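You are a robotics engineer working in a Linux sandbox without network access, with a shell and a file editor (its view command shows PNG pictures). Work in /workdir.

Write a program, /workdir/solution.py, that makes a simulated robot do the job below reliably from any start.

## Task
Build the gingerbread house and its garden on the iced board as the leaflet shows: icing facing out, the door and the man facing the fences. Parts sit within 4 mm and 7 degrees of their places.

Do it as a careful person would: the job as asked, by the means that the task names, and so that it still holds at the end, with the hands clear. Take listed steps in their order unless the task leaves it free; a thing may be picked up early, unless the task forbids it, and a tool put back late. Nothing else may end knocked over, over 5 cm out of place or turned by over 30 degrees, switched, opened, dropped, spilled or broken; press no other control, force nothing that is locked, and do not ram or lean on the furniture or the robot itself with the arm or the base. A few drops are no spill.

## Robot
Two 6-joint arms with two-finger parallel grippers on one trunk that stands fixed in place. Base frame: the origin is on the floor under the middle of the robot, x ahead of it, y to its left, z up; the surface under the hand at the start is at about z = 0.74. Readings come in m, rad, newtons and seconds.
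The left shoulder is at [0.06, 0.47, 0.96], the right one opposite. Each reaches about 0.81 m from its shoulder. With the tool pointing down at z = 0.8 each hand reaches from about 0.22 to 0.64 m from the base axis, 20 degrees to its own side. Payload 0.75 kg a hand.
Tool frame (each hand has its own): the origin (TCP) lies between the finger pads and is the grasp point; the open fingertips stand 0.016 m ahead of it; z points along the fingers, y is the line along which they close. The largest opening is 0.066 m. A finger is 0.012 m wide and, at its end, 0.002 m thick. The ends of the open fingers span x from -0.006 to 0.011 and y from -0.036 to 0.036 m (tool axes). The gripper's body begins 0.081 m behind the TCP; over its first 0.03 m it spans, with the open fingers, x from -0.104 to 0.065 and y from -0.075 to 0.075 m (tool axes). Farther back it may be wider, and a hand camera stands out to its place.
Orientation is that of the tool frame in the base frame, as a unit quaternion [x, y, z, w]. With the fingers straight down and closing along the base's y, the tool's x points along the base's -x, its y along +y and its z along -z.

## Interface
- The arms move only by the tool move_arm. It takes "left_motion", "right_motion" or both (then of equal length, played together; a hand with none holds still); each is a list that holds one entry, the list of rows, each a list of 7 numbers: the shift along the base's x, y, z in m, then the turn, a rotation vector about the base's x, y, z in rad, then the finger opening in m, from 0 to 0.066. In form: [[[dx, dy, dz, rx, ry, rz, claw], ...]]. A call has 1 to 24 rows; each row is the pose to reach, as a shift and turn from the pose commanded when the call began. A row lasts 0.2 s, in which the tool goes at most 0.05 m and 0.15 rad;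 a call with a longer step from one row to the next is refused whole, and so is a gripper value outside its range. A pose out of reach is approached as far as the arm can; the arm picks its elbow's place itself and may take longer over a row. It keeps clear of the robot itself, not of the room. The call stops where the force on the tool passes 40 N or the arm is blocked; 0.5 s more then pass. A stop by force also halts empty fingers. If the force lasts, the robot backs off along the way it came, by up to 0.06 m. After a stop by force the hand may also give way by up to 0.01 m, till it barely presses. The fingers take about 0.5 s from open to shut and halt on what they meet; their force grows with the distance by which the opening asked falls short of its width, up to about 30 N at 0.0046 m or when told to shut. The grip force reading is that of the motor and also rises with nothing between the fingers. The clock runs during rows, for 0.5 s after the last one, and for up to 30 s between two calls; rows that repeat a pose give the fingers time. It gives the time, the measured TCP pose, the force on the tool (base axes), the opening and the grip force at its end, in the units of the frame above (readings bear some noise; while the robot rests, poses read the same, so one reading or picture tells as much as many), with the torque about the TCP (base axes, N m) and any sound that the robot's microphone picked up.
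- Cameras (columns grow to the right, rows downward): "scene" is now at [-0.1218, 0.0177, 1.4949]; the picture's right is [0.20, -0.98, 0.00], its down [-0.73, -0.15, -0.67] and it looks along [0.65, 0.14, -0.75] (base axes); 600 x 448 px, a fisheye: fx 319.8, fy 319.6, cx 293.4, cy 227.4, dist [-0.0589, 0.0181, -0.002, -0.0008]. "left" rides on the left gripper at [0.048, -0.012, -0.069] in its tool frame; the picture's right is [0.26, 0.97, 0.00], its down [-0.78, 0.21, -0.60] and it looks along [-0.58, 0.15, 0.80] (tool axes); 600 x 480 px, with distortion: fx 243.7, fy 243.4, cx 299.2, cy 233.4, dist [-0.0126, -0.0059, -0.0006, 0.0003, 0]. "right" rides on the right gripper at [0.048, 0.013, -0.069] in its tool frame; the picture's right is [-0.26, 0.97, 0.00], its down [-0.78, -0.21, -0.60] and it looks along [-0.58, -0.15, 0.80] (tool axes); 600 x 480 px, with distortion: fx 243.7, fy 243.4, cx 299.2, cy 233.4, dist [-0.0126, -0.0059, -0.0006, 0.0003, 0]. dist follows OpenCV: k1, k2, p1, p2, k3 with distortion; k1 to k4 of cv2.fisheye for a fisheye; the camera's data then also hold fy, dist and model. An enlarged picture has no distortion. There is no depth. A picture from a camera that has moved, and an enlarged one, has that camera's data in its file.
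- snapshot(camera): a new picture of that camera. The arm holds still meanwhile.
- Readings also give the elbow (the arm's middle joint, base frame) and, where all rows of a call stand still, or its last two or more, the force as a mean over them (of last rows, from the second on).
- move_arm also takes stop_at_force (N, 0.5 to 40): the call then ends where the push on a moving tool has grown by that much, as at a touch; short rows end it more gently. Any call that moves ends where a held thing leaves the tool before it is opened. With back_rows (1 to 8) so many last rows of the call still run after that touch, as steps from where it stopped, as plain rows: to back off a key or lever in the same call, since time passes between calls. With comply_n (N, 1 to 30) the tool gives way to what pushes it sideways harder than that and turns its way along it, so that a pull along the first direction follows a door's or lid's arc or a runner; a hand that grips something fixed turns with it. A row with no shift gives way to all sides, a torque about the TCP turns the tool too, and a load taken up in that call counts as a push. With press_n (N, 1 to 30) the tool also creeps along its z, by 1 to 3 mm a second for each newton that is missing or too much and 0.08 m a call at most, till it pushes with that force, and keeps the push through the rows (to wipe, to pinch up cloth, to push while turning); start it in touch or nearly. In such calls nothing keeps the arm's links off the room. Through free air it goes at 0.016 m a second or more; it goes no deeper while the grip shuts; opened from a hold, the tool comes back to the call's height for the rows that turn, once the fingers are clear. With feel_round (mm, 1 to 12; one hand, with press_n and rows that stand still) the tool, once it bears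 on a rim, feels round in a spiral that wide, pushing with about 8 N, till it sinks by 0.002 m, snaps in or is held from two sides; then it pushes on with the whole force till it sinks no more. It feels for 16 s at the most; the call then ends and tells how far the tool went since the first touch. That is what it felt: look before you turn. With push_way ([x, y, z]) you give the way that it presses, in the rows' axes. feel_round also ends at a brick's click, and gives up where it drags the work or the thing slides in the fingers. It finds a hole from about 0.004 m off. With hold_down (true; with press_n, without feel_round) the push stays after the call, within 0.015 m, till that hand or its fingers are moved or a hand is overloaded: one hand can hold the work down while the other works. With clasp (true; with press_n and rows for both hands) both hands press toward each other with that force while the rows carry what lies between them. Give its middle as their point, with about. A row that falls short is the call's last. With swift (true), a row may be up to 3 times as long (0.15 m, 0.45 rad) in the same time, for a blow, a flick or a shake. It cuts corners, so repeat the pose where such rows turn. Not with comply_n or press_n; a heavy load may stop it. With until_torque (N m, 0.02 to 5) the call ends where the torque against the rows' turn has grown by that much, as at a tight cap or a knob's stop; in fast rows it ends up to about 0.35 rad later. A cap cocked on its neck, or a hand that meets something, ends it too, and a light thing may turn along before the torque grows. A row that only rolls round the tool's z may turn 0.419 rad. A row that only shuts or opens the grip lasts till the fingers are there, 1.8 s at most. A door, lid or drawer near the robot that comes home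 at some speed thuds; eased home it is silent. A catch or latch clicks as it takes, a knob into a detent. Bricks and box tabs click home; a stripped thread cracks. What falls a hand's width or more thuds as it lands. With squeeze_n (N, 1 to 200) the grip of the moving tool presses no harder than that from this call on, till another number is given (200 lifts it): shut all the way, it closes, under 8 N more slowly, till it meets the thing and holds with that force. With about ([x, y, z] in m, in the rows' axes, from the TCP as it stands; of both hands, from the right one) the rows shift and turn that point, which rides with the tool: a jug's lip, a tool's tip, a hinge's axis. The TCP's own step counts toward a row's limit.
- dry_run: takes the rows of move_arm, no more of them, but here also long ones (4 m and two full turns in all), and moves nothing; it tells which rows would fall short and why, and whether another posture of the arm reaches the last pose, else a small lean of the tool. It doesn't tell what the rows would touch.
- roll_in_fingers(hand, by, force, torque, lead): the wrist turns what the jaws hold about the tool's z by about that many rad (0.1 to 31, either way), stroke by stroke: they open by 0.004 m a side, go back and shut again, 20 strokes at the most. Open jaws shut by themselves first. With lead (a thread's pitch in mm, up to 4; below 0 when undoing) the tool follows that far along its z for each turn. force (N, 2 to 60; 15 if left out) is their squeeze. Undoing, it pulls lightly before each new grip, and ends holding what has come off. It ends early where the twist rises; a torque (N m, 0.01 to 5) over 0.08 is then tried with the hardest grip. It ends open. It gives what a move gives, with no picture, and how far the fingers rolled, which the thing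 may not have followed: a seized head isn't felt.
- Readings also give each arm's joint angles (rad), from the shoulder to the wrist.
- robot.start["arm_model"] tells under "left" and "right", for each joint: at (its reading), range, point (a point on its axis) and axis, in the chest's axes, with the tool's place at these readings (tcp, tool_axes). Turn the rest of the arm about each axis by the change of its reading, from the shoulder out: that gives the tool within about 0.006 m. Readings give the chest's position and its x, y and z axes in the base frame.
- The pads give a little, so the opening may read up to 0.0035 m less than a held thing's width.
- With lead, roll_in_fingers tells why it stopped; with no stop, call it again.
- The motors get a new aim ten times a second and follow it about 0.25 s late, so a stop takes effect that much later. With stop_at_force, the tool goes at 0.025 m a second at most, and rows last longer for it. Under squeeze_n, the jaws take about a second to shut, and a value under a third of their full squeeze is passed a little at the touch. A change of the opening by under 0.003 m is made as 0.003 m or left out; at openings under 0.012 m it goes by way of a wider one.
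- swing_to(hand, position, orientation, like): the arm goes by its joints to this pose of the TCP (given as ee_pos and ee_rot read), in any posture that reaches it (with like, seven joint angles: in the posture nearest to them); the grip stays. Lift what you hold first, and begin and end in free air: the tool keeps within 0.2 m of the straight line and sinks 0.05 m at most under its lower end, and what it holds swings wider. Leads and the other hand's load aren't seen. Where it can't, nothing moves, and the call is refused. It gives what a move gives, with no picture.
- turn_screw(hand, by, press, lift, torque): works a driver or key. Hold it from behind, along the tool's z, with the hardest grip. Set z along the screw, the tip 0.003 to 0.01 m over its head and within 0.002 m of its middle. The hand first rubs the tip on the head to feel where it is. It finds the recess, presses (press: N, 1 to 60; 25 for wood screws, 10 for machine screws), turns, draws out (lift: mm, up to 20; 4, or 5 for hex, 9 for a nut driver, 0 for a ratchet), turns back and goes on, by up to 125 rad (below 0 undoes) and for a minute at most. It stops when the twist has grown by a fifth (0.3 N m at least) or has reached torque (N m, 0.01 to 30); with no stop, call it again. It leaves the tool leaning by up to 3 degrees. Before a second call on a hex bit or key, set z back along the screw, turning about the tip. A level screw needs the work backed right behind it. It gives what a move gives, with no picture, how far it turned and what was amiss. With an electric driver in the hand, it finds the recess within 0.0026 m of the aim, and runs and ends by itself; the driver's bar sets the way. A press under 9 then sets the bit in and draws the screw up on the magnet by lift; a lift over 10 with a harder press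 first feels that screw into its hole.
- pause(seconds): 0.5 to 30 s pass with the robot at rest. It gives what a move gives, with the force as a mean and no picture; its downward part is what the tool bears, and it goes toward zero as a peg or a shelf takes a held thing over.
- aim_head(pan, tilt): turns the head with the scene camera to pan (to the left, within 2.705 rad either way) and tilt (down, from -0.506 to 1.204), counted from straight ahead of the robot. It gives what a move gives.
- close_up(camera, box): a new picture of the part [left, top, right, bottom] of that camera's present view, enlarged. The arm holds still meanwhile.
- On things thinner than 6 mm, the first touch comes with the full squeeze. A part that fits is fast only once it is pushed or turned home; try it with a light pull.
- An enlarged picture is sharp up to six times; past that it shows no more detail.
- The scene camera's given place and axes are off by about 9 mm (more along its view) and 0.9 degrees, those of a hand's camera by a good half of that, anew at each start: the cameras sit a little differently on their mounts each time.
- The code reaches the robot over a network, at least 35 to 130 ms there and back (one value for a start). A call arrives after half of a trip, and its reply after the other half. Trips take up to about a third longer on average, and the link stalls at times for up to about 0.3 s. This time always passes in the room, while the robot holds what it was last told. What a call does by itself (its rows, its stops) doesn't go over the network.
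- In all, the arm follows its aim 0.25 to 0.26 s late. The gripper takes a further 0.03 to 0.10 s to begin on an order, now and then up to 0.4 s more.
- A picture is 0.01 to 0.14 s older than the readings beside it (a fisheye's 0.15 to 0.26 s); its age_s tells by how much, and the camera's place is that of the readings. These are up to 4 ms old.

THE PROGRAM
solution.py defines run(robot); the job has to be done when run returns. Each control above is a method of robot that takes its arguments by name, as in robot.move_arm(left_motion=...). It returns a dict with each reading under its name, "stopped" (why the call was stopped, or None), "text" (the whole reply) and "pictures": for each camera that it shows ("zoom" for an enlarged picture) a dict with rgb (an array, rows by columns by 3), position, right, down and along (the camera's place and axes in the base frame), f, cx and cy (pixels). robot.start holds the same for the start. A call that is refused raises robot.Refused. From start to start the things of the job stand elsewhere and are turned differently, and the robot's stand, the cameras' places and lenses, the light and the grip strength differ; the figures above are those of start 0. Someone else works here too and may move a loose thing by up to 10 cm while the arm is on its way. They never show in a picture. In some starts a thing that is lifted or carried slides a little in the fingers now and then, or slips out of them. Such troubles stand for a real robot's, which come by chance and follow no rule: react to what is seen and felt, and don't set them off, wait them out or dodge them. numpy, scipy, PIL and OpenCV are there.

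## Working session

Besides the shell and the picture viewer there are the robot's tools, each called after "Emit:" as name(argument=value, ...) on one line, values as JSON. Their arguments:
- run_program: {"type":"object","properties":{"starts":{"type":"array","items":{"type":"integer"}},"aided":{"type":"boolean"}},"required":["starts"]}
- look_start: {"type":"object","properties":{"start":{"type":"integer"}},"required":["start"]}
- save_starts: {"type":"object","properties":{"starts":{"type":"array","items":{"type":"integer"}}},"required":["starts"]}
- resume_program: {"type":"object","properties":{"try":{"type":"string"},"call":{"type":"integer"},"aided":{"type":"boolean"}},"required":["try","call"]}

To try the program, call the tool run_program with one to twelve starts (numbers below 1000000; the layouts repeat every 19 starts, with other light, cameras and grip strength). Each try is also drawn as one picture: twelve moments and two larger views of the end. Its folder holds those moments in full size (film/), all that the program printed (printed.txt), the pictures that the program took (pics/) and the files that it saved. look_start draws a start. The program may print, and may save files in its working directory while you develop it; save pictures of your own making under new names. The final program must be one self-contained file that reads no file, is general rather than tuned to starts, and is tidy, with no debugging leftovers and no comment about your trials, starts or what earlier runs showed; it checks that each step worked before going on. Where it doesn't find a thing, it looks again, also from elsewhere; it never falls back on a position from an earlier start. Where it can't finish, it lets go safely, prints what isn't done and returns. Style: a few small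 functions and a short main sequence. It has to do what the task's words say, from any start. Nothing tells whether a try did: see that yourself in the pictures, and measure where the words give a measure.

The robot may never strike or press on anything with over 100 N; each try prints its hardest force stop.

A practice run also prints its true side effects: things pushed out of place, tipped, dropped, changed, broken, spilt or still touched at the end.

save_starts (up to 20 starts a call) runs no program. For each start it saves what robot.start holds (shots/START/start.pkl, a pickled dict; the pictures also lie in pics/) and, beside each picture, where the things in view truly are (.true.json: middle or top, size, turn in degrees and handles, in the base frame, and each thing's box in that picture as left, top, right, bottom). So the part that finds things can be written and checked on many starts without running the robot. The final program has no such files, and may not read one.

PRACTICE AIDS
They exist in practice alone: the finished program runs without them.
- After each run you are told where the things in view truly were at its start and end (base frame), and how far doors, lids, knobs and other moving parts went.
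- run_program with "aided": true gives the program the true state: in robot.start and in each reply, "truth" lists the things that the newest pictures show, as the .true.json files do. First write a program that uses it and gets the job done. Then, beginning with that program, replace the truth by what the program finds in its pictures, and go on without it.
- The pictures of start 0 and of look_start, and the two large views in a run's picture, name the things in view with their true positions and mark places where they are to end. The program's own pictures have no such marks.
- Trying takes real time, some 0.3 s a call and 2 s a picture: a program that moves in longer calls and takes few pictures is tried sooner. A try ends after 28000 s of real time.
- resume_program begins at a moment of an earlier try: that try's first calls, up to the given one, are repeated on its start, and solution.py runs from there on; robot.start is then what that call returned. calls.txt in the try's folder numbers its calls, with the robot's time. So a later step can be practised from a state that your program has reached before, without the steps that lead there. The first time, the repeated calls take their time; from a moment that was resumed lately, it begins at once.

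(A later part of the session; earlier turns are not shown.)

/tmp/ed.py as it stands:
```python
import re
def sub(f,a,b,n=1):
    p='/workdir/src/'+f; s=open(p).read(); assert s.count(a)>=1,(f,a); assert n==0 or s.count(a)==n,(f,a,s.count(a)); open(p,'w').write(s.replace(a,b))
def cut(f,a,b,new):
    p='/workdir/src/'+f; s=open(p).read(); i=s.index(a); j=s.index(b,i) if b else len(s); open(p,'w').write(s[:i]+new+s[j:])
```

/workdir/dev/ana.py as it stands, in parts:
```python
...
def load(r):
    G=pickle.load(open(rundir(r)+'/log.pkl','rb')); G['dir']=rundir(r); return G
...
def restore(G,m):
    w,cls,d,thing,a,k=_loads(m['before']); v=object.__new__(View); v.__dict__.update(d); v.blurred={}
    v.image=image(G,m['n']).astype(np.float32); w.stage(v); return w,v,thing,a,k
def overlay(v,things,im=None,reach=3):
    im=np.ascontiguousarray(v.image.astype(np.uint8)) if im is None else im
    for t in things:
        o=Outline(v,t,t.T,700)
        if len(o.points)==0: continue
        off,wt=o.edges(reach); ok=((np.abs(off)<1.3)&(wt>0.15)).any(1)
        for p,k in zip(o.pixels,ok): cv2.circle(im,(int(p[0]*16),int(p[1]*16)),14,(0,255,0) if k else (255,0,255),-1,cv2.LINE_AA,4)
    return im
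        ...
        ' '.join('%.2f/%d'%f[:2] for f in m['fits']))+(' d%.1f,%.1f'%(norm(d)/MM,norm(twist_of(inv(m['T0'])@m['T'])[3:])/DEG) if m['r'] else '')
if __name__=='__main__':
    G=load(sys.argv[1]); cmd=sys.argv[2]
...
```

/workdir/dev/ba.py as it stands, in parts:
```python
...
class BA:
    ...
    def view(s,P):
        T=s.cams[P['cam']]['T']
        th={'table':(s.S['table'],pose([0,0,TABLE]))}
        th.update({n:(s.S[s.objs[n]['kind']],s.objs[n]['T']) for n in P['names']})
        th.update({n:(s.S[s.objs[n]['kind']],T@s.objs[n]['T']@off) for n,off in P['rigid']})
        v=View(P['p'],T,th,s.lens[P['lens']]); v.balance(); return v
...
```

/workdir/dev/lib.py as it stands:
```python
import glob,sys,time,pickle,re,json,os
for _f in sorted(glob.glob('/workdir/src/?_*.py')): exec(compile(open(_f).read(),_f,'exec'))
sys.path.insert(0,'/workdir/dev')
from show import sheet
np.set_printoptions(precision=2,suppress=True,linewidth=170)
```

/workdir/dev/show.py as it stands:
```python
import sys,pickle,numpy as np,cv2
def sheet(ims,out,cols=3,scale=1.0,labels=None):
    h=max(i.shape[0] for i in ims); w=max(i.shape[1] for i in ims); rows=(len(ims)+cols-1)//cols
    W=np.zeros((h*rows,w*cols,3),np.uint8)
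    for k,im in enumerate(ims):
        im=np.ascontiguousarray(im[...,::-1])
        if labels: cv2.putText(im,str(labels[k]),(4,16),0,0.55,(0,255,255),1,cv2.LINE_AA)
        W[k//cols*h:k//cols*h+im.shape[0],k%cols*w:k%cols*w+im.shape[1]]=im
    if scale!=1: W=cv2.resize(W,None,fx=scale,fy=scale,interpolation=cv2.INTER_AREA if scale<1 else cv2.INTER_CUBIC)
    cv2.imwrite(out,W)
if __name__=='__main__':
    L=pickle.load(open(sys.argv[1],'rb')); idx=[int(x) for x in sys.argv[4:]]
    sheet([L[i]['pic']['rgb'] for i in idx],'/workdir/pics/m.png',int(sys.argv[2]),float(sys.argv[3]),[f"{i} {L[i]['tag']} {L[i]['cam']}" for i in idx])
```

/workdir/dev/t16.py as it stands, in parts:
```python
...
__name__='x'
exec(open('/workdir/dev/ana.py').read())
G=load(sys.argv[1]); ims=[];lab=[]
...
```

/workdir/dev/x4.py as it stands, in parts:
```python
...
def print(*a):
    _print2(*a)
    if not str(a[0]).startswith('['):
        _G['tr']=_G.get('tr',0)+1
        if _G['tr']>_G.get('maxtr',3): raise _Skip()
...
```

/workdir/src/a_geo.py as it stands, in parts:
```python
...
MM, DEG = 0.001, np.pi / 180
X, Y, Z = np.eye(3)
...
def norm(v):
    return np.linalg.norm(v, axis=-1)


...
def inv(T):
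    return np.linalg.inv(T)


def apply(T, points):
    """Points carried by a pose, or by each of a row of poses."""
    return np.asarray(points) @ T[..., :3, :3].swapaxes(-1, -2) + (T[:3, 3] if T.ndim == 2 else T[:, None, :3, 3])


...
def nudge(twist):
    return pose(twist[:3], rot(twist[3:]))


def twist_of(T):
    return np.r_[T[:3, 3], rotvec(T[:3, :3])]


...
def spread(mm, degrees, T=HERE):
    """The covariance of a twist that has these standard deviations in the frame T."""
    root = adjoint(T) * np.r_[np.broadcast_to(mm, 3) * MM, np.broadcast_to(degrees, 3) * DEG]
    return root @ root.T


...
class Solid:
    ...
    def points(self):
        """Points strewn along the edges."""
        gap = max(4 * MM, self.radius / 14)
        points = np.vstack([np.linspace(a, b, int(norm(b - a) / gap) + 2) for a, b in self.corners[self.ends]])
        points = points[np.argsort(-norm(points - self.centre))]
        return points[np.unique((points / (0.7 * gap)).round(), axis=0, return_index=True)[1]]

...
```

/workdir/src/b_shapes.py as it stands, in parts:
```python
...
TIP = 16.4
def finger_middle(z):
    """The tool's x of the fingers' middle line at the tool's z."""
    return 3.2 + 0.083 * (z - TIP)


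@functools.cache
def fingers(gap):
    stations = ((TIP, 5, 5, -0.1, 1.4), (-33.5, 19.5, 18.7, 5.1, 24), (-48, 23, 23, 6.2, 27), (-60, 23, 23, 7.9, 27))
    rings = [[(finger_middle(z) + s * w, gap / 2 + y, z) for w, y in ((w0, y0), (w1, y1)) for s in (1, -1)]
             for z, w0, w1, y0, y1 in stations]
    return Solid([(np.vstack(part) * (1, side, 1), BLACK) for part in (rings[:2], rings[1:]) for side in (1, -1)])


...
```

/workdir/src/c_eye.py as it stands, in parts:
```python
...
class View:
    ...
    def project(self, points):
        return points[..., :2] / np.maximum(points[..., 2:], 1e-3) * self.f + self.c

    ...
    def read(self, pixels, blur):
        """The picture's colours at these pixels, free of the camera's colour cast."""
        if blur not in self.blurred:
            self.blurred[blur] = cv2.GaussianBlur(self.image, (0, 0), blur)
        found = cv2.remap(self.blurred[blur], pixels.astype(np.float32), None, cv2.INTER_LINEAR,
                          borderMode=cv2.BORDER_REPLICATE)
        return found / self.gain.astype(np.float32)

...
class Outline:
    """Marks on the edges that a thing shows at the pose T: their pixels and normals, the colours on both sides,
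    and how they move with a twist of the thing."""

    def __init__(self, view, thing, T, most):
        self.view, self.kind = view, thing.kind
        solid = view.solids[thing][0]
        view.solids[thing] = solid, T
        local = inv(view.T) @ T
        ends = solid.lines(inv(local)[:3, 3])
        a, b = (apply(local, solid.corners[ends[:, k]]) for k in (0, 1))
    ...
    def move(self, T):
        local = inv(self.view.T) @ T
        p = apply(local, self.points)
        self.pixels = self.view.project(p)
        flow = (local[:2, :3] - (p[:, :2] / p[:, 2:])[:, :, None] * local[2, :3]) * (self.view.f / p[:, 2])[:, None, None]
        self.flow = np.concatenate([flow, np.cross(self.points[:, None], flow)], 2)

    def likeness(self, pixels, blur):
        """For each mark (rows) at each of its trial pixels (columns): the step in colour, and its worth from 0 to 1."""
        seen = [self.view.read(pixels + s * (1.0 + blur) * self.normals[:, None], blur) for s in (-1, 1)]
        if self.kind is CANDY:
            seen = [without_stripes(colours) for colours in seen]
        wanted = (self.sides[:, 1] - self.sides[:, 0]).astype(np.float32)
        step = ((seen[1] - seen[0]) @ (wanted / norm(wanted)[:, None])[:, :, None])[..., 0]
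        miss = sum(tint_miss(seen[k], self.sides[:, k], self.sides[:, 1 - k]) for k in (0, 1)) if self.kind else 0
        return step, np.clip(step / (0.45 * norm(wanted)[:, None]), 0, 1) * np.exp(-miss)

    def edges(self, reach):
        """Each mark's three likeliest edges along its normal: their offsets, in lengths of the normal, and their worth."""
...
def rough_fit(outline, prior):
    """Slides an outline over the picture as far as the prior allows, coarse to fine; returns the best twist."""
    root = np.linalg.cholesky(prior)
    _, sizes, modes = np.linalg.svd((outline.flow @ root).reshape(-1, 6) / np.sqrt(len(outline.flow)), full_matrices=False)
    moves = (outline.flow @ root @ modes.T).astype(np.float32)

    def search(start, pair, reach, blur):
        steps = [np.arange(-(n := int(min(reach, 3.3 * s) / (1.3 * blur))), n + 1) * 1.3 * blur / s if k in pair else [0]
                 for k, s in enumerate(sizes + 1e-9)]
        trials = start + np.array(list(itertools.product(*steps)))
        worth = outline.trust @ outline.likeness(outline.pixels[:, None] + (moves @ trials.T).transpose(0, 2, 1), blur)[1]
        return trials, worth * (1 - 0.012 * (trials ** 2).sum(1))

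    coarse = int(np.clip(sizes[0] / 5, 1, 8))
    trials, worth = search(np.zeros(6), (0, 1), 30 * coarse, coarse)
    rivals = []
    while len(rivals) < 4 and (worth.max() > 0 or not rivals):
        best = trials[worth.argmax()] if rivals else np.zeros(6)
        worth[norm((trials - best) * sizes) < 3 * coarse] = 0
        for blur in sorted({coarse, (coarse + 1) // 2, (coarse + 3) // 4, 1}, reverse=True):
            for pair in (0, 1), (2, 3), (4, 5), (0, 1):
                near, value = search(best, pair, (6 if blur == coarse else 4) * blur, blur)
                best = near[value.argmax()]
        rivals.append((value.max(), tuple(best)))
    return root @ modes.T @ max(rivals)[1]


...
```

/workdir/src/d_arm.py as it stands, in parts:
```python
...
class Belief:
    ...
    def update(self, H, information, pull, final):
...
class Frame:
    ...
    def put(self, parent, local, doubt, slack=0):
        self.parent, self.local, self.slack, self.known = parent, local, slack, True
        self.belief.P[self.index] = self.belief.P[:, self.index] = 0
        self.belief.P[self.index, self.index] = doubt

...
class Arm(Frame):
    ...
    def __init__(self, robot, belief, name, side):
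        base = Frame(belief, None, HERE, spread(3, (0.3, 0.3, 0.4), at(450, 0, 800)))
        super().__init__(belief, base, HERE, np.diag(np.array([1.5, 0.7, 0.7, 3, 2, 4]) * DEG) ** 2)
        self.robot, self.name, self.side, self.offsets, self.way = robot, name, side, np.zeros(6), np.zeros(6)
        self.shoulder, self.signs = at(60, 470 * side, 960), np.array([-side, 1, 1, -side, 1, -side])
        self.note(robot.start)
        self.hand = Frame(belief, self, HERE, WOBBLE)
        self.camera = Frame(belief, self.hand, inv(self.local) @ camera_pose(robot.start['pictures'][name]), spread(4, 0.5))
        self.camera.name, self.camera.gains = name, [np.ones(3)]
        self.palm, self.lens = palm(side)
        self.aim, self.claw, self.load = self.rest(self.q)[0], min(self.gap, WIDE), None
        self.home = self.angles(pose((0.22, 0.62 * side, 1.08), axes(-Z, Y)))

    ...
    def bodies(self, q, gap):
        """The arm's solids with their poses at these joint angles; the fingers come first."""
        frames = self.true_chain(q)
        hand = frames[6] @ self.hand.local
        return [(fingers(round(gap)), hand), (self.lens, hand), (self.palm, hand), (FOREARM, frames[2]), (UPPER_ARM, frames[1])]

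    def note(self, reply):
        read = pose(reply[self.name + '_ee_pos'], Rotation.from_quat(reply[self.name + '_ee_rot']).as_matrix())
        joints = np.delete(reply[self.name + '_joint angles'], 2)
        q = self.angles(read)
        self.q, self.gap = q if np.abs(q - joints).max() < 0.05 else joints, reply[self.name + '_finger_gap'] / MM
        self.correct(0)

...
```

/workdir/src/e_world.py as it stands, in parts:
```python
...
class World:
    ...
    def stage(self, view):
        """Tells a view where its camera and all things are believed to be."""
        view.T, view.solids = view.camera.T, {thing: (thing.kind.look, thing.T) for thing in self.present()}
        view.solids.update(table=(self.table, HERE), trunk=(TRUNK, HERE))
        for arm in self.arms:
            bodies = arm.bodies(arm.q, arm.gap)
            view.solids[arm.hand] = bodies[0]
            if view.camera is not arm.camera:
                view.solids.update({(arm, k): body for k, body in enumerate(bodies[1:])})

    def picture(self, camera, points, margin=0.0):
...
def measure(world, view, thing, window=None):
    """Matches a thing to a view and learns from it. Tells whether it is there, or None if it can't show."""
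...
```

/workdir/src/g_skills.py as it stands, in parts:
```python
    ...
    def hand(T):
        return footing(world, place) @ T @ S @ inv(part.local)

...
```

View /workdir/pics/m.png

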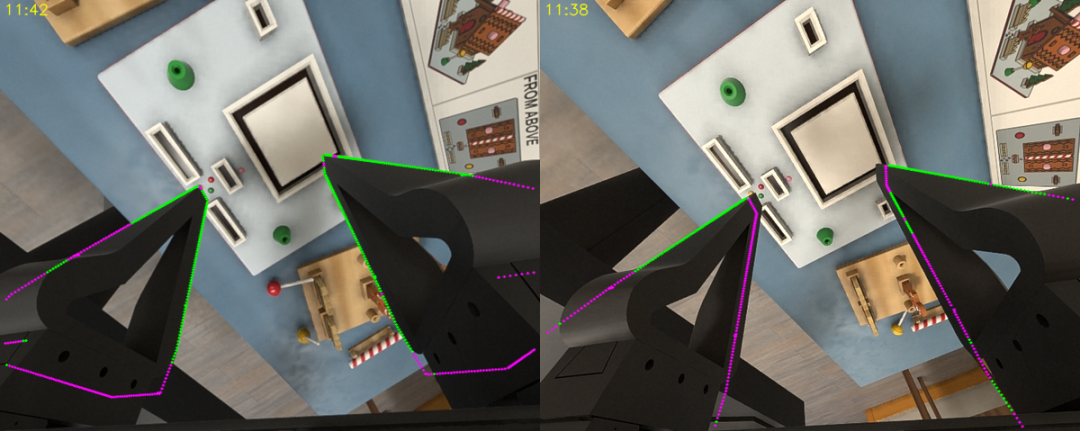

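```bash
cd /workdir && cp -r src old/src_2 && cat > /tmp/e.py <<'E'
exec(open('/tmp/ed.py').read())
sub('b_shapes.py','def fingers(gap):','def fingers(gap, sections=2):')
sub('b_shapes.py','for part in (rings[:2], rings[1:]) for side','for part in (rings[:2], rings[1:])[:sections] for side')
sub('e_world.py','''            view.solids[arm.hand] = bodies[0]
            if view.camera is not arm.camera:
                view.solids.update({(arm, k): body for k, body in enumerate(bodies[1:])})
''','''            view.solids.update({(arm, k): body for k, body in enumerate(bodies[:1] if view.camera is arm.camera else bodies)})
            view.solids[arm.hand] = fingers(round(arm.gap), 1), arm.hand.T
''')
sub('d_arm.py','spread(4, 0.5))','spread((3.5, 3.5, 5.5), 0.5))')
sub('c_eye.py','''    trials, worth = search(np.zeros(6), (0, 1), 30 * coarse, coarse)
''','''    trials, worth = search(np.zeros(6), (0, 1, 2) if sizes[2] > 1.5 * coarse else (0, 1), 30 * coarse, coarse)
''')
sub('c_eye.py','''        worth = outline.trust @ outline.likeness(outline.pixels[:, None] + (moves @ trials.T).transpose(0, 2, 1), blur)[1]
        return trials, worth * (1 - 0.012 * (trials ** 2).sum(1))
''','''        trials = trials[norm(trials) < max(3.6, norm(start) + 0.5)]
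        worth = [outline.trust @ outline.likeness(outline.pixels[:, None] + (moves @ batch.T).transpose(0, 2, 1), blur)[1]
                 for batch in np.array_split(trials, len(trials) // 2000 + 1)]
        return trials, np.concatenate(worth) * (1 - 0.012 * (trials ** 2).sum(1))
''')
sub('c_eye.py','def search(start, pair, reach, blur):','def search(start, free, reach, blur):')
sub('c_eye.py','if k in pair else [0]','if k in free else [0]')
E
python /tmp/e.py; cat > dev/t18.py <<'E'
exec(open('/workdir/dev/ana.py').read().split("if __name__")[0])
ims=[];lab=[]
for r in sys.argv[1:]:
    G=load(r)
    for cam in 'left','right':
        ms=[m for m in G['meas'] if m['name']=='fingers' and m['cam']==cam]
        w,v,t,a,k=restore(G,ms[0]); arm=w.arms[cam=='right']; L0=arm.camera.local.copy(); print(r,cam[0],end=' ')
        for m in ms[:3]:
            w,v,t,a,k=restore(G,m); arm=w.arms[cam=='right']; arm.camera.put(arm.hand,L0,spread((3.5,3.5,5.5),0.5)); t0=time.time()
            fs=[]; _f=fit
            def fit(*a): fs.append(_f(*a)); return fs[-1]
            res=measure(w,v,t); fit=_f; x=twist_of(inv(L0)@arm.camera.local)
            print('|',' '.join('%.2f'%f.share for f in fs),(x[:3]/MM).round(1) if res else res,'%.1fs'%(time.time()-t0),end=' ')
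            if m is ms[1] and cam=='right': w.stage(v); ims.append(overlay(v,[t])); lab.append(r)
        print()
sheet(ims[:2],'/workdir/pics/m.png',2,0.9,lab)
E
timeout 500 python dev/t18.py 11:42 11:38 11:32 11:33 11:46 11:31 11:49 11:43
```

```text
11:42 l | 0.90 0.97 [-4.   2.1 -3.5] 0.4s | 0.89 0.91 [-3.8  2.  -2.8] 0.3s 
11:42 r | 0.90 0.96 [ 4.   0.9 -7.9] 0.3s | 0.77 0.85 [ 3.3  0.  -5.2] 0.3s | 0.88 0.78 [ 3.2 -0.2 -4.5] 0.3s 
11:38 l | 0.86 0.93 [ 4.1 -2.3 -6.6] 0.3s | 0.89 0.93 [ 4.  -2.5 -5.8] 0.3s | 0.87 0.95 [ 4.2 -2.5 -6.4] 0.4s 
11:38 r | 0.91 0.98 [ -3.4  -2.2 -11.6] 0.3s | 0.96 0.96 [ -3.4  -2.2 -11.5] 0.3s | 0.88 0.98 [ -3.4  -2.2 -11.7] 0.3s 
11:32 l | 0.89 0.97 [3.1 3.5 5.1] 0.3s | 0.96 0.98 [3.1 3.5 5. ] 0.3s 
11:32 r | 0.79 0.73 [3.5 4.4 2.7] 0.4s | 0.87 0.83 [3.6 4.4 2.9] 0.3s | 0.86 0.88 [2.4 1.1 2.8] 0.2s 
11:33 l | 0.90 0.93 [ 4.7  3.  -1.8] 0.3s | 0.96 0.99 [ 5.   3.4 -2.8] 0.3s 
11:33 r | 0.96 [ 1.3 -0.9 -1.4] 0.2s | 0.94 [ 1.  -0.8 -2.1] 0.1s 
11:46 l | 0.78 0.94 [-4.8  0.8 -6.3] 0.3s | 0.92 0.95 [-4.5  0.5 -4.9] 0.3s | 0.85 0.95 [-4.7  0.6 -5.6] 0.3s 
11:46 r | 0.75 0.75 [1.3 2.8 4.6] 0.3s | 0.79 0.78 [1.3 2.8 4.5] 0.2s 
11:31 l | 0.79 1.00 [-0.5 -2.8 -2.3] 0.3s | 0.85 0.96 [-0.5 -2.7 -2.5] 0.3s | 0.71 [-0.4 -1.3  1.3] 0.1s 
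11:31 r | 0.86 0.95 [-5.3 -0.8 -5.8] 0.3s | 0.73 0.90 [-5.7 -1.3 -6.2] 0.3s | 0.73 0.97 [-5.9 -0.5 -7.7] 0.2s 
11:49 l | 0.81 0.90 [-1.5  4.8  0.1] 0.3s | 0.75 0.87 [-1.2  4.9  1. ] 0.3s 
11:49 r | 0.95 0.98 [-2.8 -0.8 -0.3] 0.3s | 1.00 [-2.6 -0.6 -1.2] 0.1s 
11:43 l | 0.91 0.95 [1.  3.3 2.5] 0.3s | 0.93 0.92 [1.8 3.7 0.1] 0.3s 
11:43 r | 0.87 0.96 [-4.5  3.4  1.6] 0.3s | 0.85 0.92 [-4.5  3.1  2.1] 0.3s 
```

```bash
cd /workdir && cat > dev/t19.py <<'E'
exec(open('/workdir/dev/ana.py').read().split("if __name__")[0])
ims=[];lab=[]
for arg in sys.argv[1:]:
    r,cam,i=arg.split(','); G=load(r)
    ms=[m for m in G['meas'] if m['name']=='fingers' and m['cam'][0]==cam]
    w,v,t,a,k=restore(G,ms[0]); L0=w.arms[cam=='r'].camera.local.copy()
    w,v,t,a,k=restore(G,ms[int(i)]); arm=w.arms[cam=='r']; arm.camera.put(arm.hand,L0,spread((3.5,3.5,5.5),0.5))
    measure(w,v,t); w.stage(v); im=overlay(v,[t]); c=v.project(apply(inv(v.T)@t.T,[0.003,0,0])).astype(int)
    ims.append(im[max(0,c[1]-90):c[1]+170,max(0,c[0]-230):c[0]+230]); lab.append(arg)
sheet(ims,'/workdir/pics/m.png',2,1.3,lab)
E
timeout 100 python dev/t19.py 11:32,r,0 11:32,r,2 11:46,r,0 11:42,r,2
```

```text
(no output)
```

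View /workdir/pics/m.png

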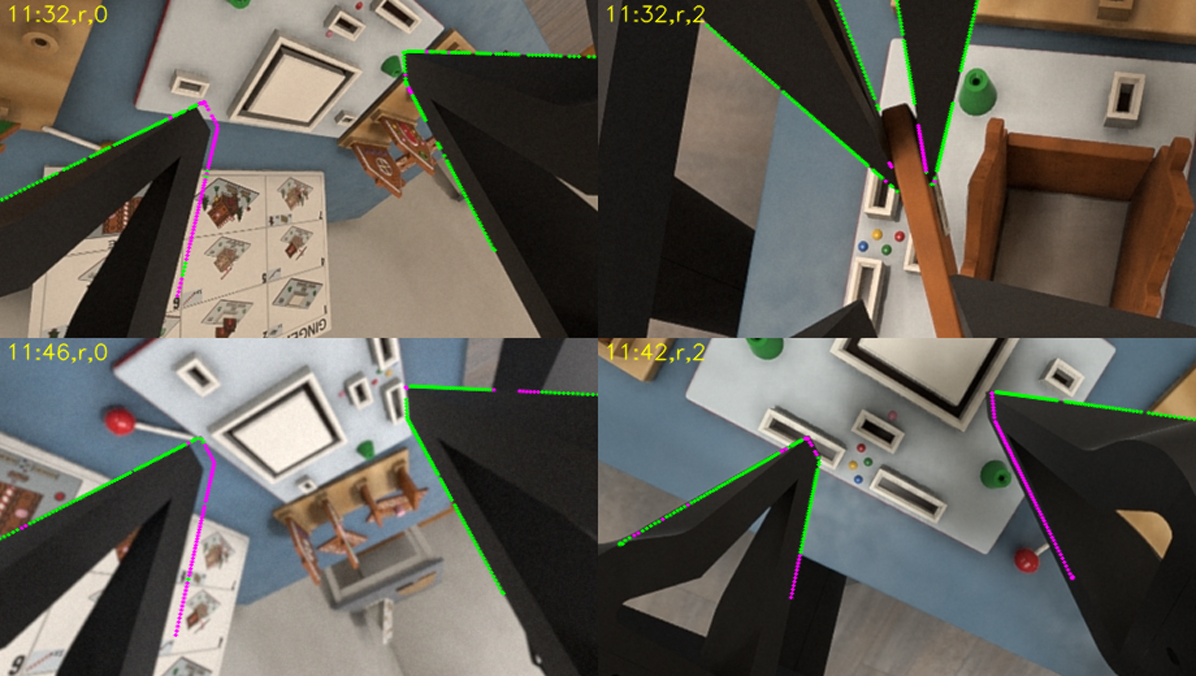

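```bash
cd /workdir && cat > /tmp/e.py <<'E'
exec(open('/tmp/ed.py').read())
sub('c_eye.py','''    moves = (outline.flow @ root @ modes.T).astype(np.float32)
''','''    moves = (outline.drift @ root @ modes.T).transpose(0, 2, 1).astype(np.float32)

    def value_of(trials, blur):
        pixels = outline.view.project(outline.seen[:, None].astype(np.float32) + trials.astype(np.float32) @ moves)
        return outline.trust @ outline.likeness(pixels, blur)[1] * (1 - 0.012 * (trials ** 2).sum(1))
''')
cut('c_eye.py','''        worth = [outline.trust @''','''    coarse = int''','''        return trials, np.concatenate([value_of(batch, blur) for batch in np.array_split(trials, len(trials) // 2000 + 1)])

''')
sub('c_eye.py','''            for pair in (0, 1), (2, 3), (4, 5), (0, 1):
                near, value = search(best, pair, (6 if blur == coarse else 4) * blur, blur)
''','''            for free in (0, 1, 2), (3, 4, 5), (0, 1, 2):
                near, value = search(best, free, 4 * blur, blur)
''')
cut('c_eye.py','''        p = apply(local, self.points)
''','''    def likeness''','''        self.seen = p = apply(local, self.points)
        self.pixels = self.view.project(p)
        shift = np.broadcast_to(local[:3, :3], (len(p), 3, 3))
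        self.drift = np.concatenate([shift, np.cross(self.points[:, None], shift)], 2)
        self.flow = (self.drift[:, :2] - p[:, :2, None] / p[:, 2:, None] * self.drift[:, 2:]) * self.view.f / p[:, 2:, None]

''')
sub('c_eye.py','and how they move with a twist of the thing."""','and how they move with a twist of the thing, in the camera\'s frame (drift) and in the picture (flow)."""')
E
python /tmp/e.py; timeout 500 python dev/t18.py 11:42 11:38 11:32 11:33 11:46 11:31 11:49 11:43; cat dev/reg.py
```

```text
11:42 l | 0.90 0.97 [-4.   2.1 -3.5] 0.5s | 0.89 0.91 [-3.8  2.  -2.8] 0.4s 
11:42 r | 0.91 0.96 [ 4.   0.8 -7.6] 0.5s | 0.78 0.90 [ 3.1 -0.2 -4.4] 0.4s | 0.88 0.85 [ 3.8  0.7 -7.1] 0.5s 
11:38 l | 0.85 0.94 [ 3.7 -2.6 -5.4] 0.6s | 0.83 0.96 [ 3.8 -2.6 -5.5] 0.5s | 0.88 0.96 [ 4.2 -2.5 -6.4] 0.5s 
11:38 r | 0.90 0.97 [ -3.4  -2.3 -11.6] 0.5s | 0.95 0.97 [ -3.4  -2.3 -11.6] 0.4s | 0.88 0.99 [ -3.4  -2.2 -11.7] 0.4s 
11:32 l | 0.89 0.99 [3.1 3.6 4.9] 0.6s | 0.96 0.98 [3.1 3.5 5. ] 0.4s 
11:32 r | 0.80 0.75 [3.5 4.4 2.8] 0.6s | 0.88 0.84 [3.6 4.4 2.9] 0.5s | 0.86 0.88 [2.5 1.2 2.5] 0.3s 
11:33 l | 0.90 0.93 [ 4.7  3.  -1.8] 0.5s | 0.96 0.99 [ 5.   3.4 -2.8] 0.5s 
11:33 r | 0.96 [ 1.3 -0.9 -1.4] 0.3s | 0.94 [ 1.  -0.8 -2.1] 0.2s 
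11:46 l | 0.76 0.95 [-4.7  0.8 -6. ] 0.5s | 0.92 0.95 [-4.5  0.4 -4.8] 0.4s | 0.87 0.97 [-4.7  0.5 -5.6] 0.5s 
11:46 r | 0.74 0.73 [1.3 2.9 4.3] 0.6s | 0.74 0.73 [1.2 2.9 4.3] 0.4s 
11:31 l | 0.79 0.80 [-0.5 -2.9 -2.3] 0.5s | 0.85 0.96 [-0.5 -2.7 -2.5] 0.5s | 0.62 [-0.6 -0.8 -0.1] 0.1s 
11:31 r | 0.84 0.92 [-5.2 -0.8 -5.6] 0.5s | 0.69 0.88 [-6.  -1.9 -6.2] 0.5s | 0.73 0.97 [-5.9 -0.4 -7.8] 0.3s 
11:49 l | 0.81 0.90 [-1.5  4.8  0.1] 0.6s | 0.78 0.84 [-1.2  4.9  0.8] 0.4s 
11:49 r | 0.92 0.97 [-2.8 -0.8 -0.3] 0.5s | 1.00 [-2.6 -0.6 -1.2] 0.2s 
11:43 l | 0.93 0.97 [1.7 3.6 0.3] 0.5s | 0.93 0.92 [1.8 3.7 0.1] 0.5s 
11:43 r | 0.86 0.96 [-4.5  3.4  1.6] 0.6s | 0.86 0.92 [-4.4  3.1  2.1] 0.5s 
# regression: re-measure logged pictures; prints share and error against truth (old -> new)
import sys
__name__='x'
exec(open('/workdir/dev/ana.py').read())
def err(m,T,be):
    t=truth_of(m,T)
    if t is None: return np.nan,np.nan
    k=_KINDS[m['name']]; e=norm(apply(T,k.core.centre)-t['centre']-be(m['n']))/MM
    a=abs(np.degrees(np.arccos(T[2,2]))-t['tilt'])
    if not k.round: a=np.hypot(a,(np.degrees(np.arctan2(T[1,0],T[0,0]))-t['yaw']+90)%180-90) if t['tilt']<20 else a
    return e,a
f0=fit; fits=[]
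def fit(*a,**k):
    r=f0(*a,**k); fits.append(r); return r
rows={}
for R in sys.argv[2:]:
    G=load(R); be=board_error(G)
    for i,m in enumerate(G['meas']):
        if not m['before'] or not re.search(sys.argv[1],m['name']): continue
        w,v,t,a,k=restore(G,m); fits.clear(); t0=time.process_time(); r=measure(w,v,t,*a,**k)
        rows.setdefault((m['name'][:9],m['cam'][0]=='s',m['held']),[]).append((m['r'] is True,r is True,m['fits'][-1][0],fits[-1].share,*err(m,m['T'],be),*err(m,t.T,be),time.process_time()-t0,r is None))
for k,v in sorted(rows.items()):
    v=np.array(v,float); q=lambda c:'%.1f/%.1f'%(np.nanmedian(v[:,c]),np.nanmax(v[:,c])) if np.isfinite(v[:,c]).any() else '-'
    print('%-9s %s%s n%3d ok %3d>%3d none %d share %.2f>%.2f min %.2f>%.2f mm %s>%s deg %s>%s cpu %.2f'%(k[0],'s' if k[1] else 'h','*' if k[2] else ' ',len(v),v[:,0].sum(),v[:,1].sum(),v[:,9].sum(),np.median(v[:,2]),np.median(v[:,3]),v[:,2].min(),v[:,3].min(),q(4),q(6),q(5),q(7),v[:,8].mean()))
```

```bash
cd /workdir && cat > dev/t20.py <<'E'
exec(open('/workdir/dev/ana.py').read().split("if __name__")[0])
for arg in sys.argv[1:]:
    r,cam,i=arg.split(','); G=load(r)
    ms=[m for m in G['meas'] if m['name']=='fingers' and m['cam'][0]==cam]
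    w,v,t,a,k=restore(G,ms[0]); L0=w.arms[cam=='r'].camera.local.copy(); print(arg,[round(c[3][('right' if cam=='r' else 'left')+'_finger_gap']*1000,1) for c in G['calls'][:40] if 'time' in c[3]][-6:])
    for gap,deg in (66,0.5),(66,1.5),(64,.5),(68,.5),(70,.5):
        w,v,t,a,k=restore(G,ms[int(i)]); arm=w.arms[cam=='r']; arm.camera.put(arm.hand,L0,spread((3.5,3.5,5.5),deg)); arm.gap=gap
        fs=[]; _f=fit
        def fit(*a): fs.append(_f(*a)); return fs[-1]
        res=measure(w,v,t); fit=_f; x=twist_of(inv(L0)@arm.camera.local)
        print('   ',gap,deg,' '.join('%.2f'%f.share for f in fs),(x[:3]/MM).round(1),(x[3:]/DEG).round(1),end='')
    print()
E
timeout 200 python dev/t20.py 11:32,r,0 11:32,r,1 11:46,r,0 11:46,r,1 11:49,l,1 11:42,r,1
```

```text
11:32,r,0 [66.0, 66.0, 66.0, 66.0, 66.0, 66.0]
    66 0.5 0.80 0.75 [3.5 4.4 2.8] [-0.   0.2 -0.1]    66 1.5 0.79 0.84 [2.8 4.7 2.2] [ 0.1  0.6 -0.1]    64 0.5 0.73 0.75 [3.  4.2 4.5] [-0.   0.2 -0.2]    68 0.5 0.80 0.96 [4.8 3.7 3.6] [0.  0.1 0.1]    70 0.5 0.84 0.95 [5.  4.5 0.3] [0.  0.1 0.1]
11:32,r,1 [66.0, 66.0, 66.0, 66.0, 66.0, 66.0]
    66 0.5 0.88 0.84 [3.6 4.4 2.9] [ 0.   0.2 -0.1]    66 1.5 0.87 0.84 [2.8 4.7 2.3] [ 0.1  0.6 -0.1]    64 0.5 0.85 0.82 [3.1 4.1 4.6] [-0.   0.2 -0.2]    68 0.5 0.86 0.93 [4.4 4.4 1.8] [0.  0.1 0. ]    70 0.5 0.86 0.94 [5.  4.5 0.3] [0.  0.1 0.1]
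11:46,r,0 [66.0, 66.0, 66.0, 66.0, 66.0, 66.0]
    66 0.5 0.74 0.73 [1.3 2.9 4.3] [-0.   0.1 -0.3]    66 1.5 0.79 0.75 [0.7 3.2 3.9] [ 0.1  0.3 -0.4]    64 0.5 0.73 0.49 [2.1 3.5 2.6] [-0.   0.1 -0.1]    68 0.5 0.79 0.77 [1.9 2.9 3.2] [ 0.   0.1 -0.2]    70 0.5 0.86 0.96 [3.2 2.  4.3] [0.1 0.1 0.1]
11:46,r,1 [66.0, 66.0, 66.0, 66.0, 66.0, 66.0]
    66 0.5 0.74 0.73 [1.2 2.9 4.3] [-0.   0.1 -0.2]    66 1.5 0.85 0.74 [0.8 3.3 3.8] [ 0.1  0.2 -0.5]    64 0.5 0.78 0.49 [1.9 3.5 2.6] [-0.1  0.1 -0.1]    68 0.5 0.87 0.72 [2.  2.7 3.6] [-0.   0.1 -0.2]    70 0.5 0.89 0.94 [3.2 2.  4.4] [0.  0.1 0.1]
11:49,l,1 [66.1, 66.1, 66.1, 66.1, 66.1, 66.1]
    66 0.5 0.78 0.84 [-1.2  4.9  0.8] [-0. -0.  0.]    66 1.5 0.79 0.86 [-1.6  5.  -0.8] [-0.2  0.2  0.4]    64 0.5 0.78 0.87 [-1.5  4.5  2.8] [-0.   0.   0.1]    68 0.5 0.81 0.90 [-1.7  4.8 -2.9] [-0.1  0.1 -0. ]    70 0.5 0.81 0.88 [-1.6  3.3 -3.9] [-0.   0.1 -0.1]
11:42,r,1 [66.0, 66.0, 66.0, 66.0, 66.0, 66.0]
    66 0.5 0.78 0.90 [ 3.1 -0.2 -4.4] [-0.   0.1 -0. ]    66 1.5 0.76 0.87 [ 1.9 -0.2 -4.1] [-0.2  0.5 -0.5]    64 0.5 0.85 0.90 [ 4.   0.4 -4.8] [-0.   0.1  0. ]    68 0.5 0.75 0.82 [ 2.6 -0.5 -5.1] [-0.   0.1 -0. ]    70 0.5 0.72 0.58 [ 4.4 -0.8 -4. ] [0.  0.1 0. ]
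```

```bash
cd /workdir && cat > dev/t21.py <<'E'
exec(open('/workdir/dev/ana.py').read().split("if __name__")[0])
D=[]
for r in '11:42 11:38 11:32 11:33 11:46 11:31 11:49 11:43'.split():
  G=load(r)
  for cam in 'left','right':
    ms=[m for m in G['meas'] if m['name']=='fingers' and m['cam']==cam][:2]
    w,v,t,a,k=restore(G,ms[0]); L0=w.arms[cam=='right'].camera.local.copy(); P=[]
    for m in ms:
        best=None
        for gap in 64,66,68,70:
            w,v,t,a,k=restore(G,m); arm=w.arms[cam=='right']; arm.camera.put(arm.hand,L0,spread((3.5,3.5,5.5),0.5)); arm.gap=gap
            measure(w,v,t); w.stage(v); o=Outline(v,t,t.T,400); off,wt=o.edges(4); j=np.argmax(wt/(1+(off/2)**2),1); off=off[np.arange(len(j)),j]; wt=wt[np.arange(len(j)),j]
            ok=(wt>0.4)&(np.abs(off)<2.5); s=(ok&(np.abs(off)<1)).mean()
            if best is None or s>best[0]: best=s,((o.pixels+off[:,None]*o.normals)[ok]-v.c)/v.f,np.sign(o.points[ok,1]),arm.camera.local.copy(),v.f
        P.append(best)
    D.append((r+cam[0],L0,P[0][3],np.vstack([p[1] for p in P]),np.concatenate([p[2] for p in P]),P[0][4]))
pickle.dump(D,open('/tmp/fing.pkl','wb'))
E
timeout 500 python dev/t21.py; cat > dev/t22.py <<'E'
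exec(open('/workdir/dev/lib.py').read())
from scipy.optimize import least_squares
D=pickle.load(open('/tmp/fing.pkl','rb'))
s0=np.array([3.2-5,3.2+5,3.2-5,3.2+5,-0.1,1.4, -0.94-19.5,-0.94+19.5,-0.94-18.7,-0.94+18.7,5.1,24])
def pts(s,side,gap): return np.array([(x,side*(gap/2+y),z) for z,r in((TIP,s[:6]),(-33.5,s[6:])) for x,y in((r[0],r[4]),(r[1],r[4]),(r[2],r[5]),(r[3],r[5]))])*MM
def res1(s,x,d,gap=66,fs=1):
    name,L0,L,px,side,f=d; out=[]
    for sd in 1,-1:
        p=apply(inv(L0@nudge(x*np.r_[[MM]*3,[DEG]*3])),pts(s,sd,gap)); h=ConvexHull(p[:,:2]/p[:,2:]*fs).equations
        out.append((px[side==sd]@h[:,:2].T+h[:,2]).max(1)*f)
    return np.concatenate(out)
for mode in 'fixed','shape','gap','f':
    def res(v):
        s=v[:12] if mode!='fixed' else s0; X=v[12:].reshape(-1,7); out=[(v[:12]-s0)/2]
        for x,d in zip(X,D): out+=[res1(s,x[:6],d,66+x[6]*(mode=='gap'),1+0.01*x[6]*(mode=='f'))[::3],x/np.array([3.5,3.5,5.5,.5,.5,.5,2])]
        return np.concatenate(out)
    v0=np.r_[s0,np.concatenate([np.r_[twist_of(inv(d[1])@d[2])/np.r_[[MM]*3,[DEG]*3],0] for d in D])]
    r=least_squares(res,v0,loss='soft_l1',f_scale=1.5,max_nfev=15); X=r.x[12:].reshape(-1,7); s=r.x[:12]
    print(mode,'cost %.0f'%r.cost,s.round(1),'\n rms',np.array([np.sqrt(np.mean(res1(s,x[:6],d,66+x[6]*(mode=='gap'),1+0.01*x[6]*(mode=='f'))**2)) for x,d in zip(X,D)]).round(1),'\n mean',X.mean(0).round(1),'sd',X.std(0).round(1))
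    if mode in('gap','f'): print(' ',X[:,6].round(1))
E
timeout 500 python dev/t22.py
```

```text
fixed cost 537 [ -1.8   8.2  -1.8   8.2  -0.1   1.4 -20.4  18.6 -19.6  17.8   5.1  24. ] 
 rms [0.6 1.  0.9 0.5 0.5 0.6 0.7 0.4 1.  0.6 1.8 0.9 1.  0.5 0.7 0.6] 
 mean [-0.5  0.9 -1.4 -0.1  0.3  0.   0. ] sd [3.8 2.5 5.6 0.2 0.6 0.3 0. ]
shape cost 339 [ -1.    8.6  -1.8   8.2  -1.8   0.6 -19.3  18.6 -19.7  18.2   3.3  21.7] 
 rms [0.6 0.5 0.6 0.5 0.5 0.6 0.6 0.4 0.6 0.5 1.8 0.5 0.5 0.5 0.5 0.6] 
 mean [-0.4  0.1  2.7  0.   0.3  0.   0. ] sd [3.6 2.4 5.5 0.2 0.4 0.3 0. ]
gap cost 336 [ -1.1   8.7  -1.8   8.2  -0.9   1.7 -19.3  18.6 -19.6  18.2   4.1  22.8] 
 rms [0.6 0.5 0.6 0.5 0.5 0.6 0.6 0.4 0.6 0.5 1.8 0.5 0.5 0.5 0.5 0.6] 
 mean [-0.4  0.4  0.4 -0.   0.3  0.  -0.1] sd [3.7 2.4 5.2 0.2 0.3 0.3 0.8]
  [ 1.  -0.8 -0.7 -0.1  0.   0.2 -0.5  0.4 -0.8  1.1  0.8 -1.  -1.7  0.5 -0.5  0.5]
f cost 345 [ -0.9   8.9  -1.8   8.4  -1.1   1.6 -19.9  18.6 -19.7  18.2   4.4  23.6] 
 rms [0.6 0.5 0.6 0.5 0.5 0.6 0.6 0.4 0.6 0.5 1.8 0.5 0.6 0.5 0.5 0.6] 
 mean [-0.5  0.2  0.1  0.   0.3  0.   0.5] sd [3.7 2.5 5.1 0.2 0.5 0.3 1.1]
  [ 1.2 -0.7 -0.2  0.8  2.   1.4  0.   0.7 -0.6  2.7  0.9 -0.5 -1.7  1.1  0.5  0.9]
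```

```bash
cd /workdir && sed -i '/^for mode in/,$d' dev/t22.py && cat >> dev/t22.py <<'E'
D.pop(10)
full=lambda p:np.array([p[0]-p[1],p[0]+p[1],p[0]-p[1],p[0]+p[1],-0.1,p[2],p[3]-p[4],p[3]+p[4],p[3]-p[4],p[3]+p[4],p[5],p[6]])
p0=np.array([3.2,5,1.4,-0.94,19,5.1,24])
def res(v):
    X=v[7:].reshape(-1,6); out=[(v[:7]-p0)/2]
    for x,d in zip(X,D): out+=[res1(full(v),x,d)[::3],x/np.array([3.5,3.5,5.5,.5,.5,.5])]
    return np.concatenate(out)
v0=np.r_[p0,np.concatenate([twist_of(inv(d[1])@d[2])/np.r_[[MM]*3,[DEG]*3] for d in D])]
r=least_squares(res,v0,loss='soft_l1',f_scale=1.5,max_nfev=25); X=r.x[7:].reshape(-1,6)
print(r.cost,r.x[:7].round(2),np.array([np.sqrt(np.mean(res1(full(r.x),x,d)**2)) for x,d in zip(X,D)]).round(1),X.mean(0).round(1),X.std(0).round(1))
E
timeout 500 python dev/t22.py
```

```text
357.56260635980675 [ 4.19  4.95  1.94 -2.17 19.75  6.38 27.79] [0.6 0.6 0.6 0.5 0.5 0.6 0.6 0.5 0.6 0.6 0.6 0.7 0.5 0.5 0.7] [-0.4  0.4 -2.2 -0.   0.2  0.1] [4.2 2.6 6.  0.3 0.9 0.4]
```

```bash
cd /workdir && sed -i '/^full=/,$d' dev/t22.py && cat >> dev/t22.py <<'E'
for y0 in -0.1,-0.6:
  def res(v):
    X=v[12:].reshape(-1,6); out=[(v[:12]-s0)/1.5,[(v[4]-y0)*100]]
    for x,d in zip(X,D): out+=[res1(v[:12],x,d)[::3],x/np.array([3.5,3.5,5.5,.3,.3,.3])]
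    return np.concatenate(out)
  v0=np.r_[s0,np.concatenate([twist_of(inv(d[1])@d[2])/np.r_[[MM]*3,[DEG]*3] for d in D])]; v0[4]=y0
  r=least_squares(res,v0,loss='soft_l1',f_scale=1.5,max_nfev=25); X=r.x[12:].reshape(-1,6)
  print(r.cost,r.x[:12].round(2),np.array([np.sqrt(np.mean(res1(r.x[:12],x,d)**2)) for x,d in zip(X,D)]).round(1),X.mean(0).round(1),X.std(0).round(1))
E
timeout 500 python dev/t22.py
```

```text
372.66446945587495 [ -1.07   9.15  -1.8    8.39  -0.11   3.52 -21.82  18.56 -19.76  17.44   6.16  27.56] [0.6 0.6 0.6 0.5 0.5 0.6 0.6 0.5 0.7 0.6 0.6 0.7 0.5 0.5 0.7] [-0.4  0.6 -2.  -0.   0.2  0. ] [4.1 2.6 6.  0.3 0.6 0.3]
349.79510503865026 [ -1.16   8.87  -1.8    8.2   -0.6    2.65 -20.87  18.56 -19.76  17.71   5.16  25.36] [0.6 0.5 0.6 0.5 0.5 0.6 0.6 0.5 0.6 0.6 0.6 0.7 0.5 0.5 0.6] [-0.3  0.6 -0.6 -0.   0.2  0. ] [4.  2.4 5.9 0.2 0.5 0.3]
```

```bash
cd /workdir && cat > /tmp/e.py <<'E'
exec(open('/tmp/ed.py').read())
sub('b_shapes.py','return 3.2 + 0.083 * (z - TIP)','return 3.6 + 0.104 * (z - TIP)')
cut('b_shapes.py','    stations = ((TIP','    return Solid([(np.vstack(part)','''    stations = (TIP, 4.8, -0.6, 2.6), (-33.5, 19.3, 5.2, 25.4), (-48, 23.5, 6.2, 27), (-60, 24, 7.9, 27)
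    rings = [[(finger_middle(z) + s * half, gap / 2 + y, z) for y in faces for s in (1, -1)] for z, half, *faces in stations]
''')
E
python /tmp/e.py; timeout 500 python dev/t18.py 11:42 11:38 11:32 11:33 11:46 11:31 11:49 11:43 | cut -c1-100;  timeout 100 python dev/ana.py 11:43 ls 78 170
```

```text
11:42 l | 0.90 0.98 [-3.9  1.6 -2.6] 0.5s | 0.87 0.89 [-3.6  1.2 -1.5] 0.5s 
11:42 r | 0.88 0.93 [ 3.9 -0.  -6.4] 0.5s | 0.82 0.89 [ 3.6 -0.3 -5.3] 0.4s | 0.91 0.86 [ 3.9  0.  -
11:38 l | 0.80 0.95 [ 4.2 -3.2 -5.2] 0.4s | 0.86 0.91 [ 3.8 -3.3 -4. ] 0.4s | 0.85 0.96 [ 4.3 -2.9 -
11:38 r | 0.90 0.97 [ -3.3  -2.7 -10.6] 0.5s | 0.95 0.97 [ -3.3  -2.9 -10.1] 0.4s | 0.88 0.99 [ -3.4
11:32 l | 0.88 0.95 [3.2 2.7 6.2] 0.6s | 0.97 0.99 [3.2 2.6 6.3] 0.3s 
11:32 r | 0.82 0.93 [3.4 3.7 3.9] 0.6s | 0.88 0.83 [3.4 3.8 3.7] 0.4s | 0.79 0.65 [3.2 2.1 3. ] 0.3s
11:33 l | 0.91 0.94 [ 5.   2.6 -1.6] 0.5s | 0.94 0.99 [ 5.   2.6 -1.6] 0.5s 
11:33 r | 0.97 [ 1.2 -1.  -1. ] 0.3s | 0.92 [ 1.  -1.1 -1.5] 0.3s 
11:46 l | 0.77 0.93 [-4.9  0.2 -5.6] 0.5s | 0.92 0.97 [-5.1  0.3 -6.1] 0.4s | 0.84 0.97 [-5.1  0.2 -
11:46 r | 0.84 0.75 [1.  2.1 5.4] 0.6s | 0.90 0.91 [1.  2.  5.7] 0.5s 
11:31 l | 0.77 0.82 [-0.4 -3.3 -1.2] 0.5s | 0.80 0.99 [-0.6 -2.4 -2.4] 0.5s | 0.78 [-0.5 -0.2  1.8] 
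11:31 r | 0.87 0.97 [-6.  -1.  -6.8] 0.5s | 0.70 0.86 [-6.  -1.5 -6.1] 0.4s | 0.65 0.96 [-5.9 -1.  -
11:49 l | 0.79 0.81 [-1.4  4.4  1.5] 0.6s | 0.75 0.83 [-1.1  4.3  1.7] 0.4s 
11:49 r | 0.93 0.93 [-2.6 -1.3 -0.2] 0.5s | 1.00 [-2.4 -1.  -1.2] 0.2s 
11:43 l | 0.90 0.96 [2.  3.1 1. ] 0.5s | 0.92 0.92 [1.9 2.9 1.2] 0.4s 
11:43 r | 0.87 0.90 [-3.9  3.3  0.5] 0.5s | 0.88 0.91 [-4.5  2.3  3.3] 0.4s 
39:n78 r iced boar + 0.96/427 d0.1,0.0 | 40:n78 r red lolli + 0.96/158 d0.6,0.2
#78 DONE 9 0.18 t=162
41:n83 s yellow lo + 0.88/150 d0.6,0.8 | 42:n86 r yellow lo + 0.84/178 d1.0,0.5
#86 pick_up right yellow lollipop
43:n88 r yellow lo + 0.91/188 0.95/183 d3.5,6.6 | 44:n90 r yellow lo + 0.95/166 d0.6,0.4 | 45:n95 s yellow lo* + 0.94/36 1.00/34 d5.1,4.1 | 46:n96 r yellow lo* + 0.74/160 d0.5,0.9
#96 put_down right yellow lollipop
47:n100 s iced boar + 0.95/442 d0.1,0.0 | 48:n100 s yellow lo* none 0.00/0 | 49:n101 r iced boar + 0.96/320 d0.2,0.0 | 50:n101 r yellow lo* + 0.60/162 d0.1,0.1 | 51:n103 r iced boar + 0.99/450 d0.0,0.0 | 52:n103 r yellow lo* + 0.69/165 d0.0,0.1 | 53:n105 r iced boar + 0.98/450 d0.1,0.0 | 54:n105 r yellow lo* + 0.59/161 d0.2,0.3
#107 !! the yellow lollipop doesn't go in
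#107 put_down right yellow lollipop
55:n109 s iced boar + 0.94/450 d0.0,0.0 | 56:n109 s yellow lo* none 0.00/0 | 57:n110 r iced boar + 0.99/340 d0.1,0.0 | 58:n110 r yellow lo* + 0.56/163 d0.2,0.1 | 59:n112 r iced boar + 0.98/450 d0.1,0.0 | 60:n112 r yellow lo* + 0.59/161 d0.1,0.1 | 61:n114 r iced boar + 0.99/450 d0.0,0.0 | 62:n114 r yellow lo* + 0.59/147 d0.1,0.0 | 63:n116 r iced boar + 0.97/450 d0.1,0.0 | 64:n116 r yellow lo* + 0.62/120 d0.1,0.0 | 65:n120 r iced boar + 0.95/450 d0.0,0.0 | 66:n120 r yellow lo NO 0.15/145 | 67:n121 s iced boar + 0.94/450 d0.0,0.0 | 68:n121 s yellow lo none 0.00/29
#121 !! the yellow lollipop isn't where it should be
69:n126 s iced boar + 0.91/450 d0.0,0.0 | 70:n127 s yellow lo NO 0.01/155 | 71:n129 r yellow lo NO 0.05/148 | 72:n130 r yellow lo NO 0.04/152 | 73:n133 s yellow lo + 0.73/163 d0.7,1.3 | 74:n136 r yellow lo + 0.61/196 d1.3,0.1
#136 pick_up right yellow lollipop
75:n139 r yellow lo NO 0.19/169 | 76:n140 s yellow lo + 0.68/92 0.61/91 d3.7,0.4 | 77:n142 r yellow lo NO 0.39/150 | 78:n143 s yellow lo none 0.40/23
#143 !! the yellow lollipop isn't where it should be
79:n148 s yellow lo NO 0.48/129 | 80:n150 s yellow lo + 0.75/167 d0.7,1.2 | 81:n153 r yellow lo + 0.62/203 d1.7,0.2
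#153 pick_up right yellow lollipop
82:n156 r yellow lo NO 0.17/168 | 83:n157 s yellow lo + 0.62/100 d1.1,0.2 | 84:n159 r yellow lo NO 0.15/149 | 85:n160 s yellow lo none 0.42/27
#160 !! the yellow lollipop isn't where it should be
#160 SKIP 10 yellow lollipop 
86:n163 s iced boar + 0.92/450 d0.0,0.0 | 87:n164 s red lolli + 0.70/150 d0.2,0.1
#164 misfits [0.19, 29.02]
```

```bash
cd /workdir && timeout 100 python dev/ana.py 11:43 see 3 0.66 44 46 52 64 66 74 75 77 73
```

```text
(no output)
```

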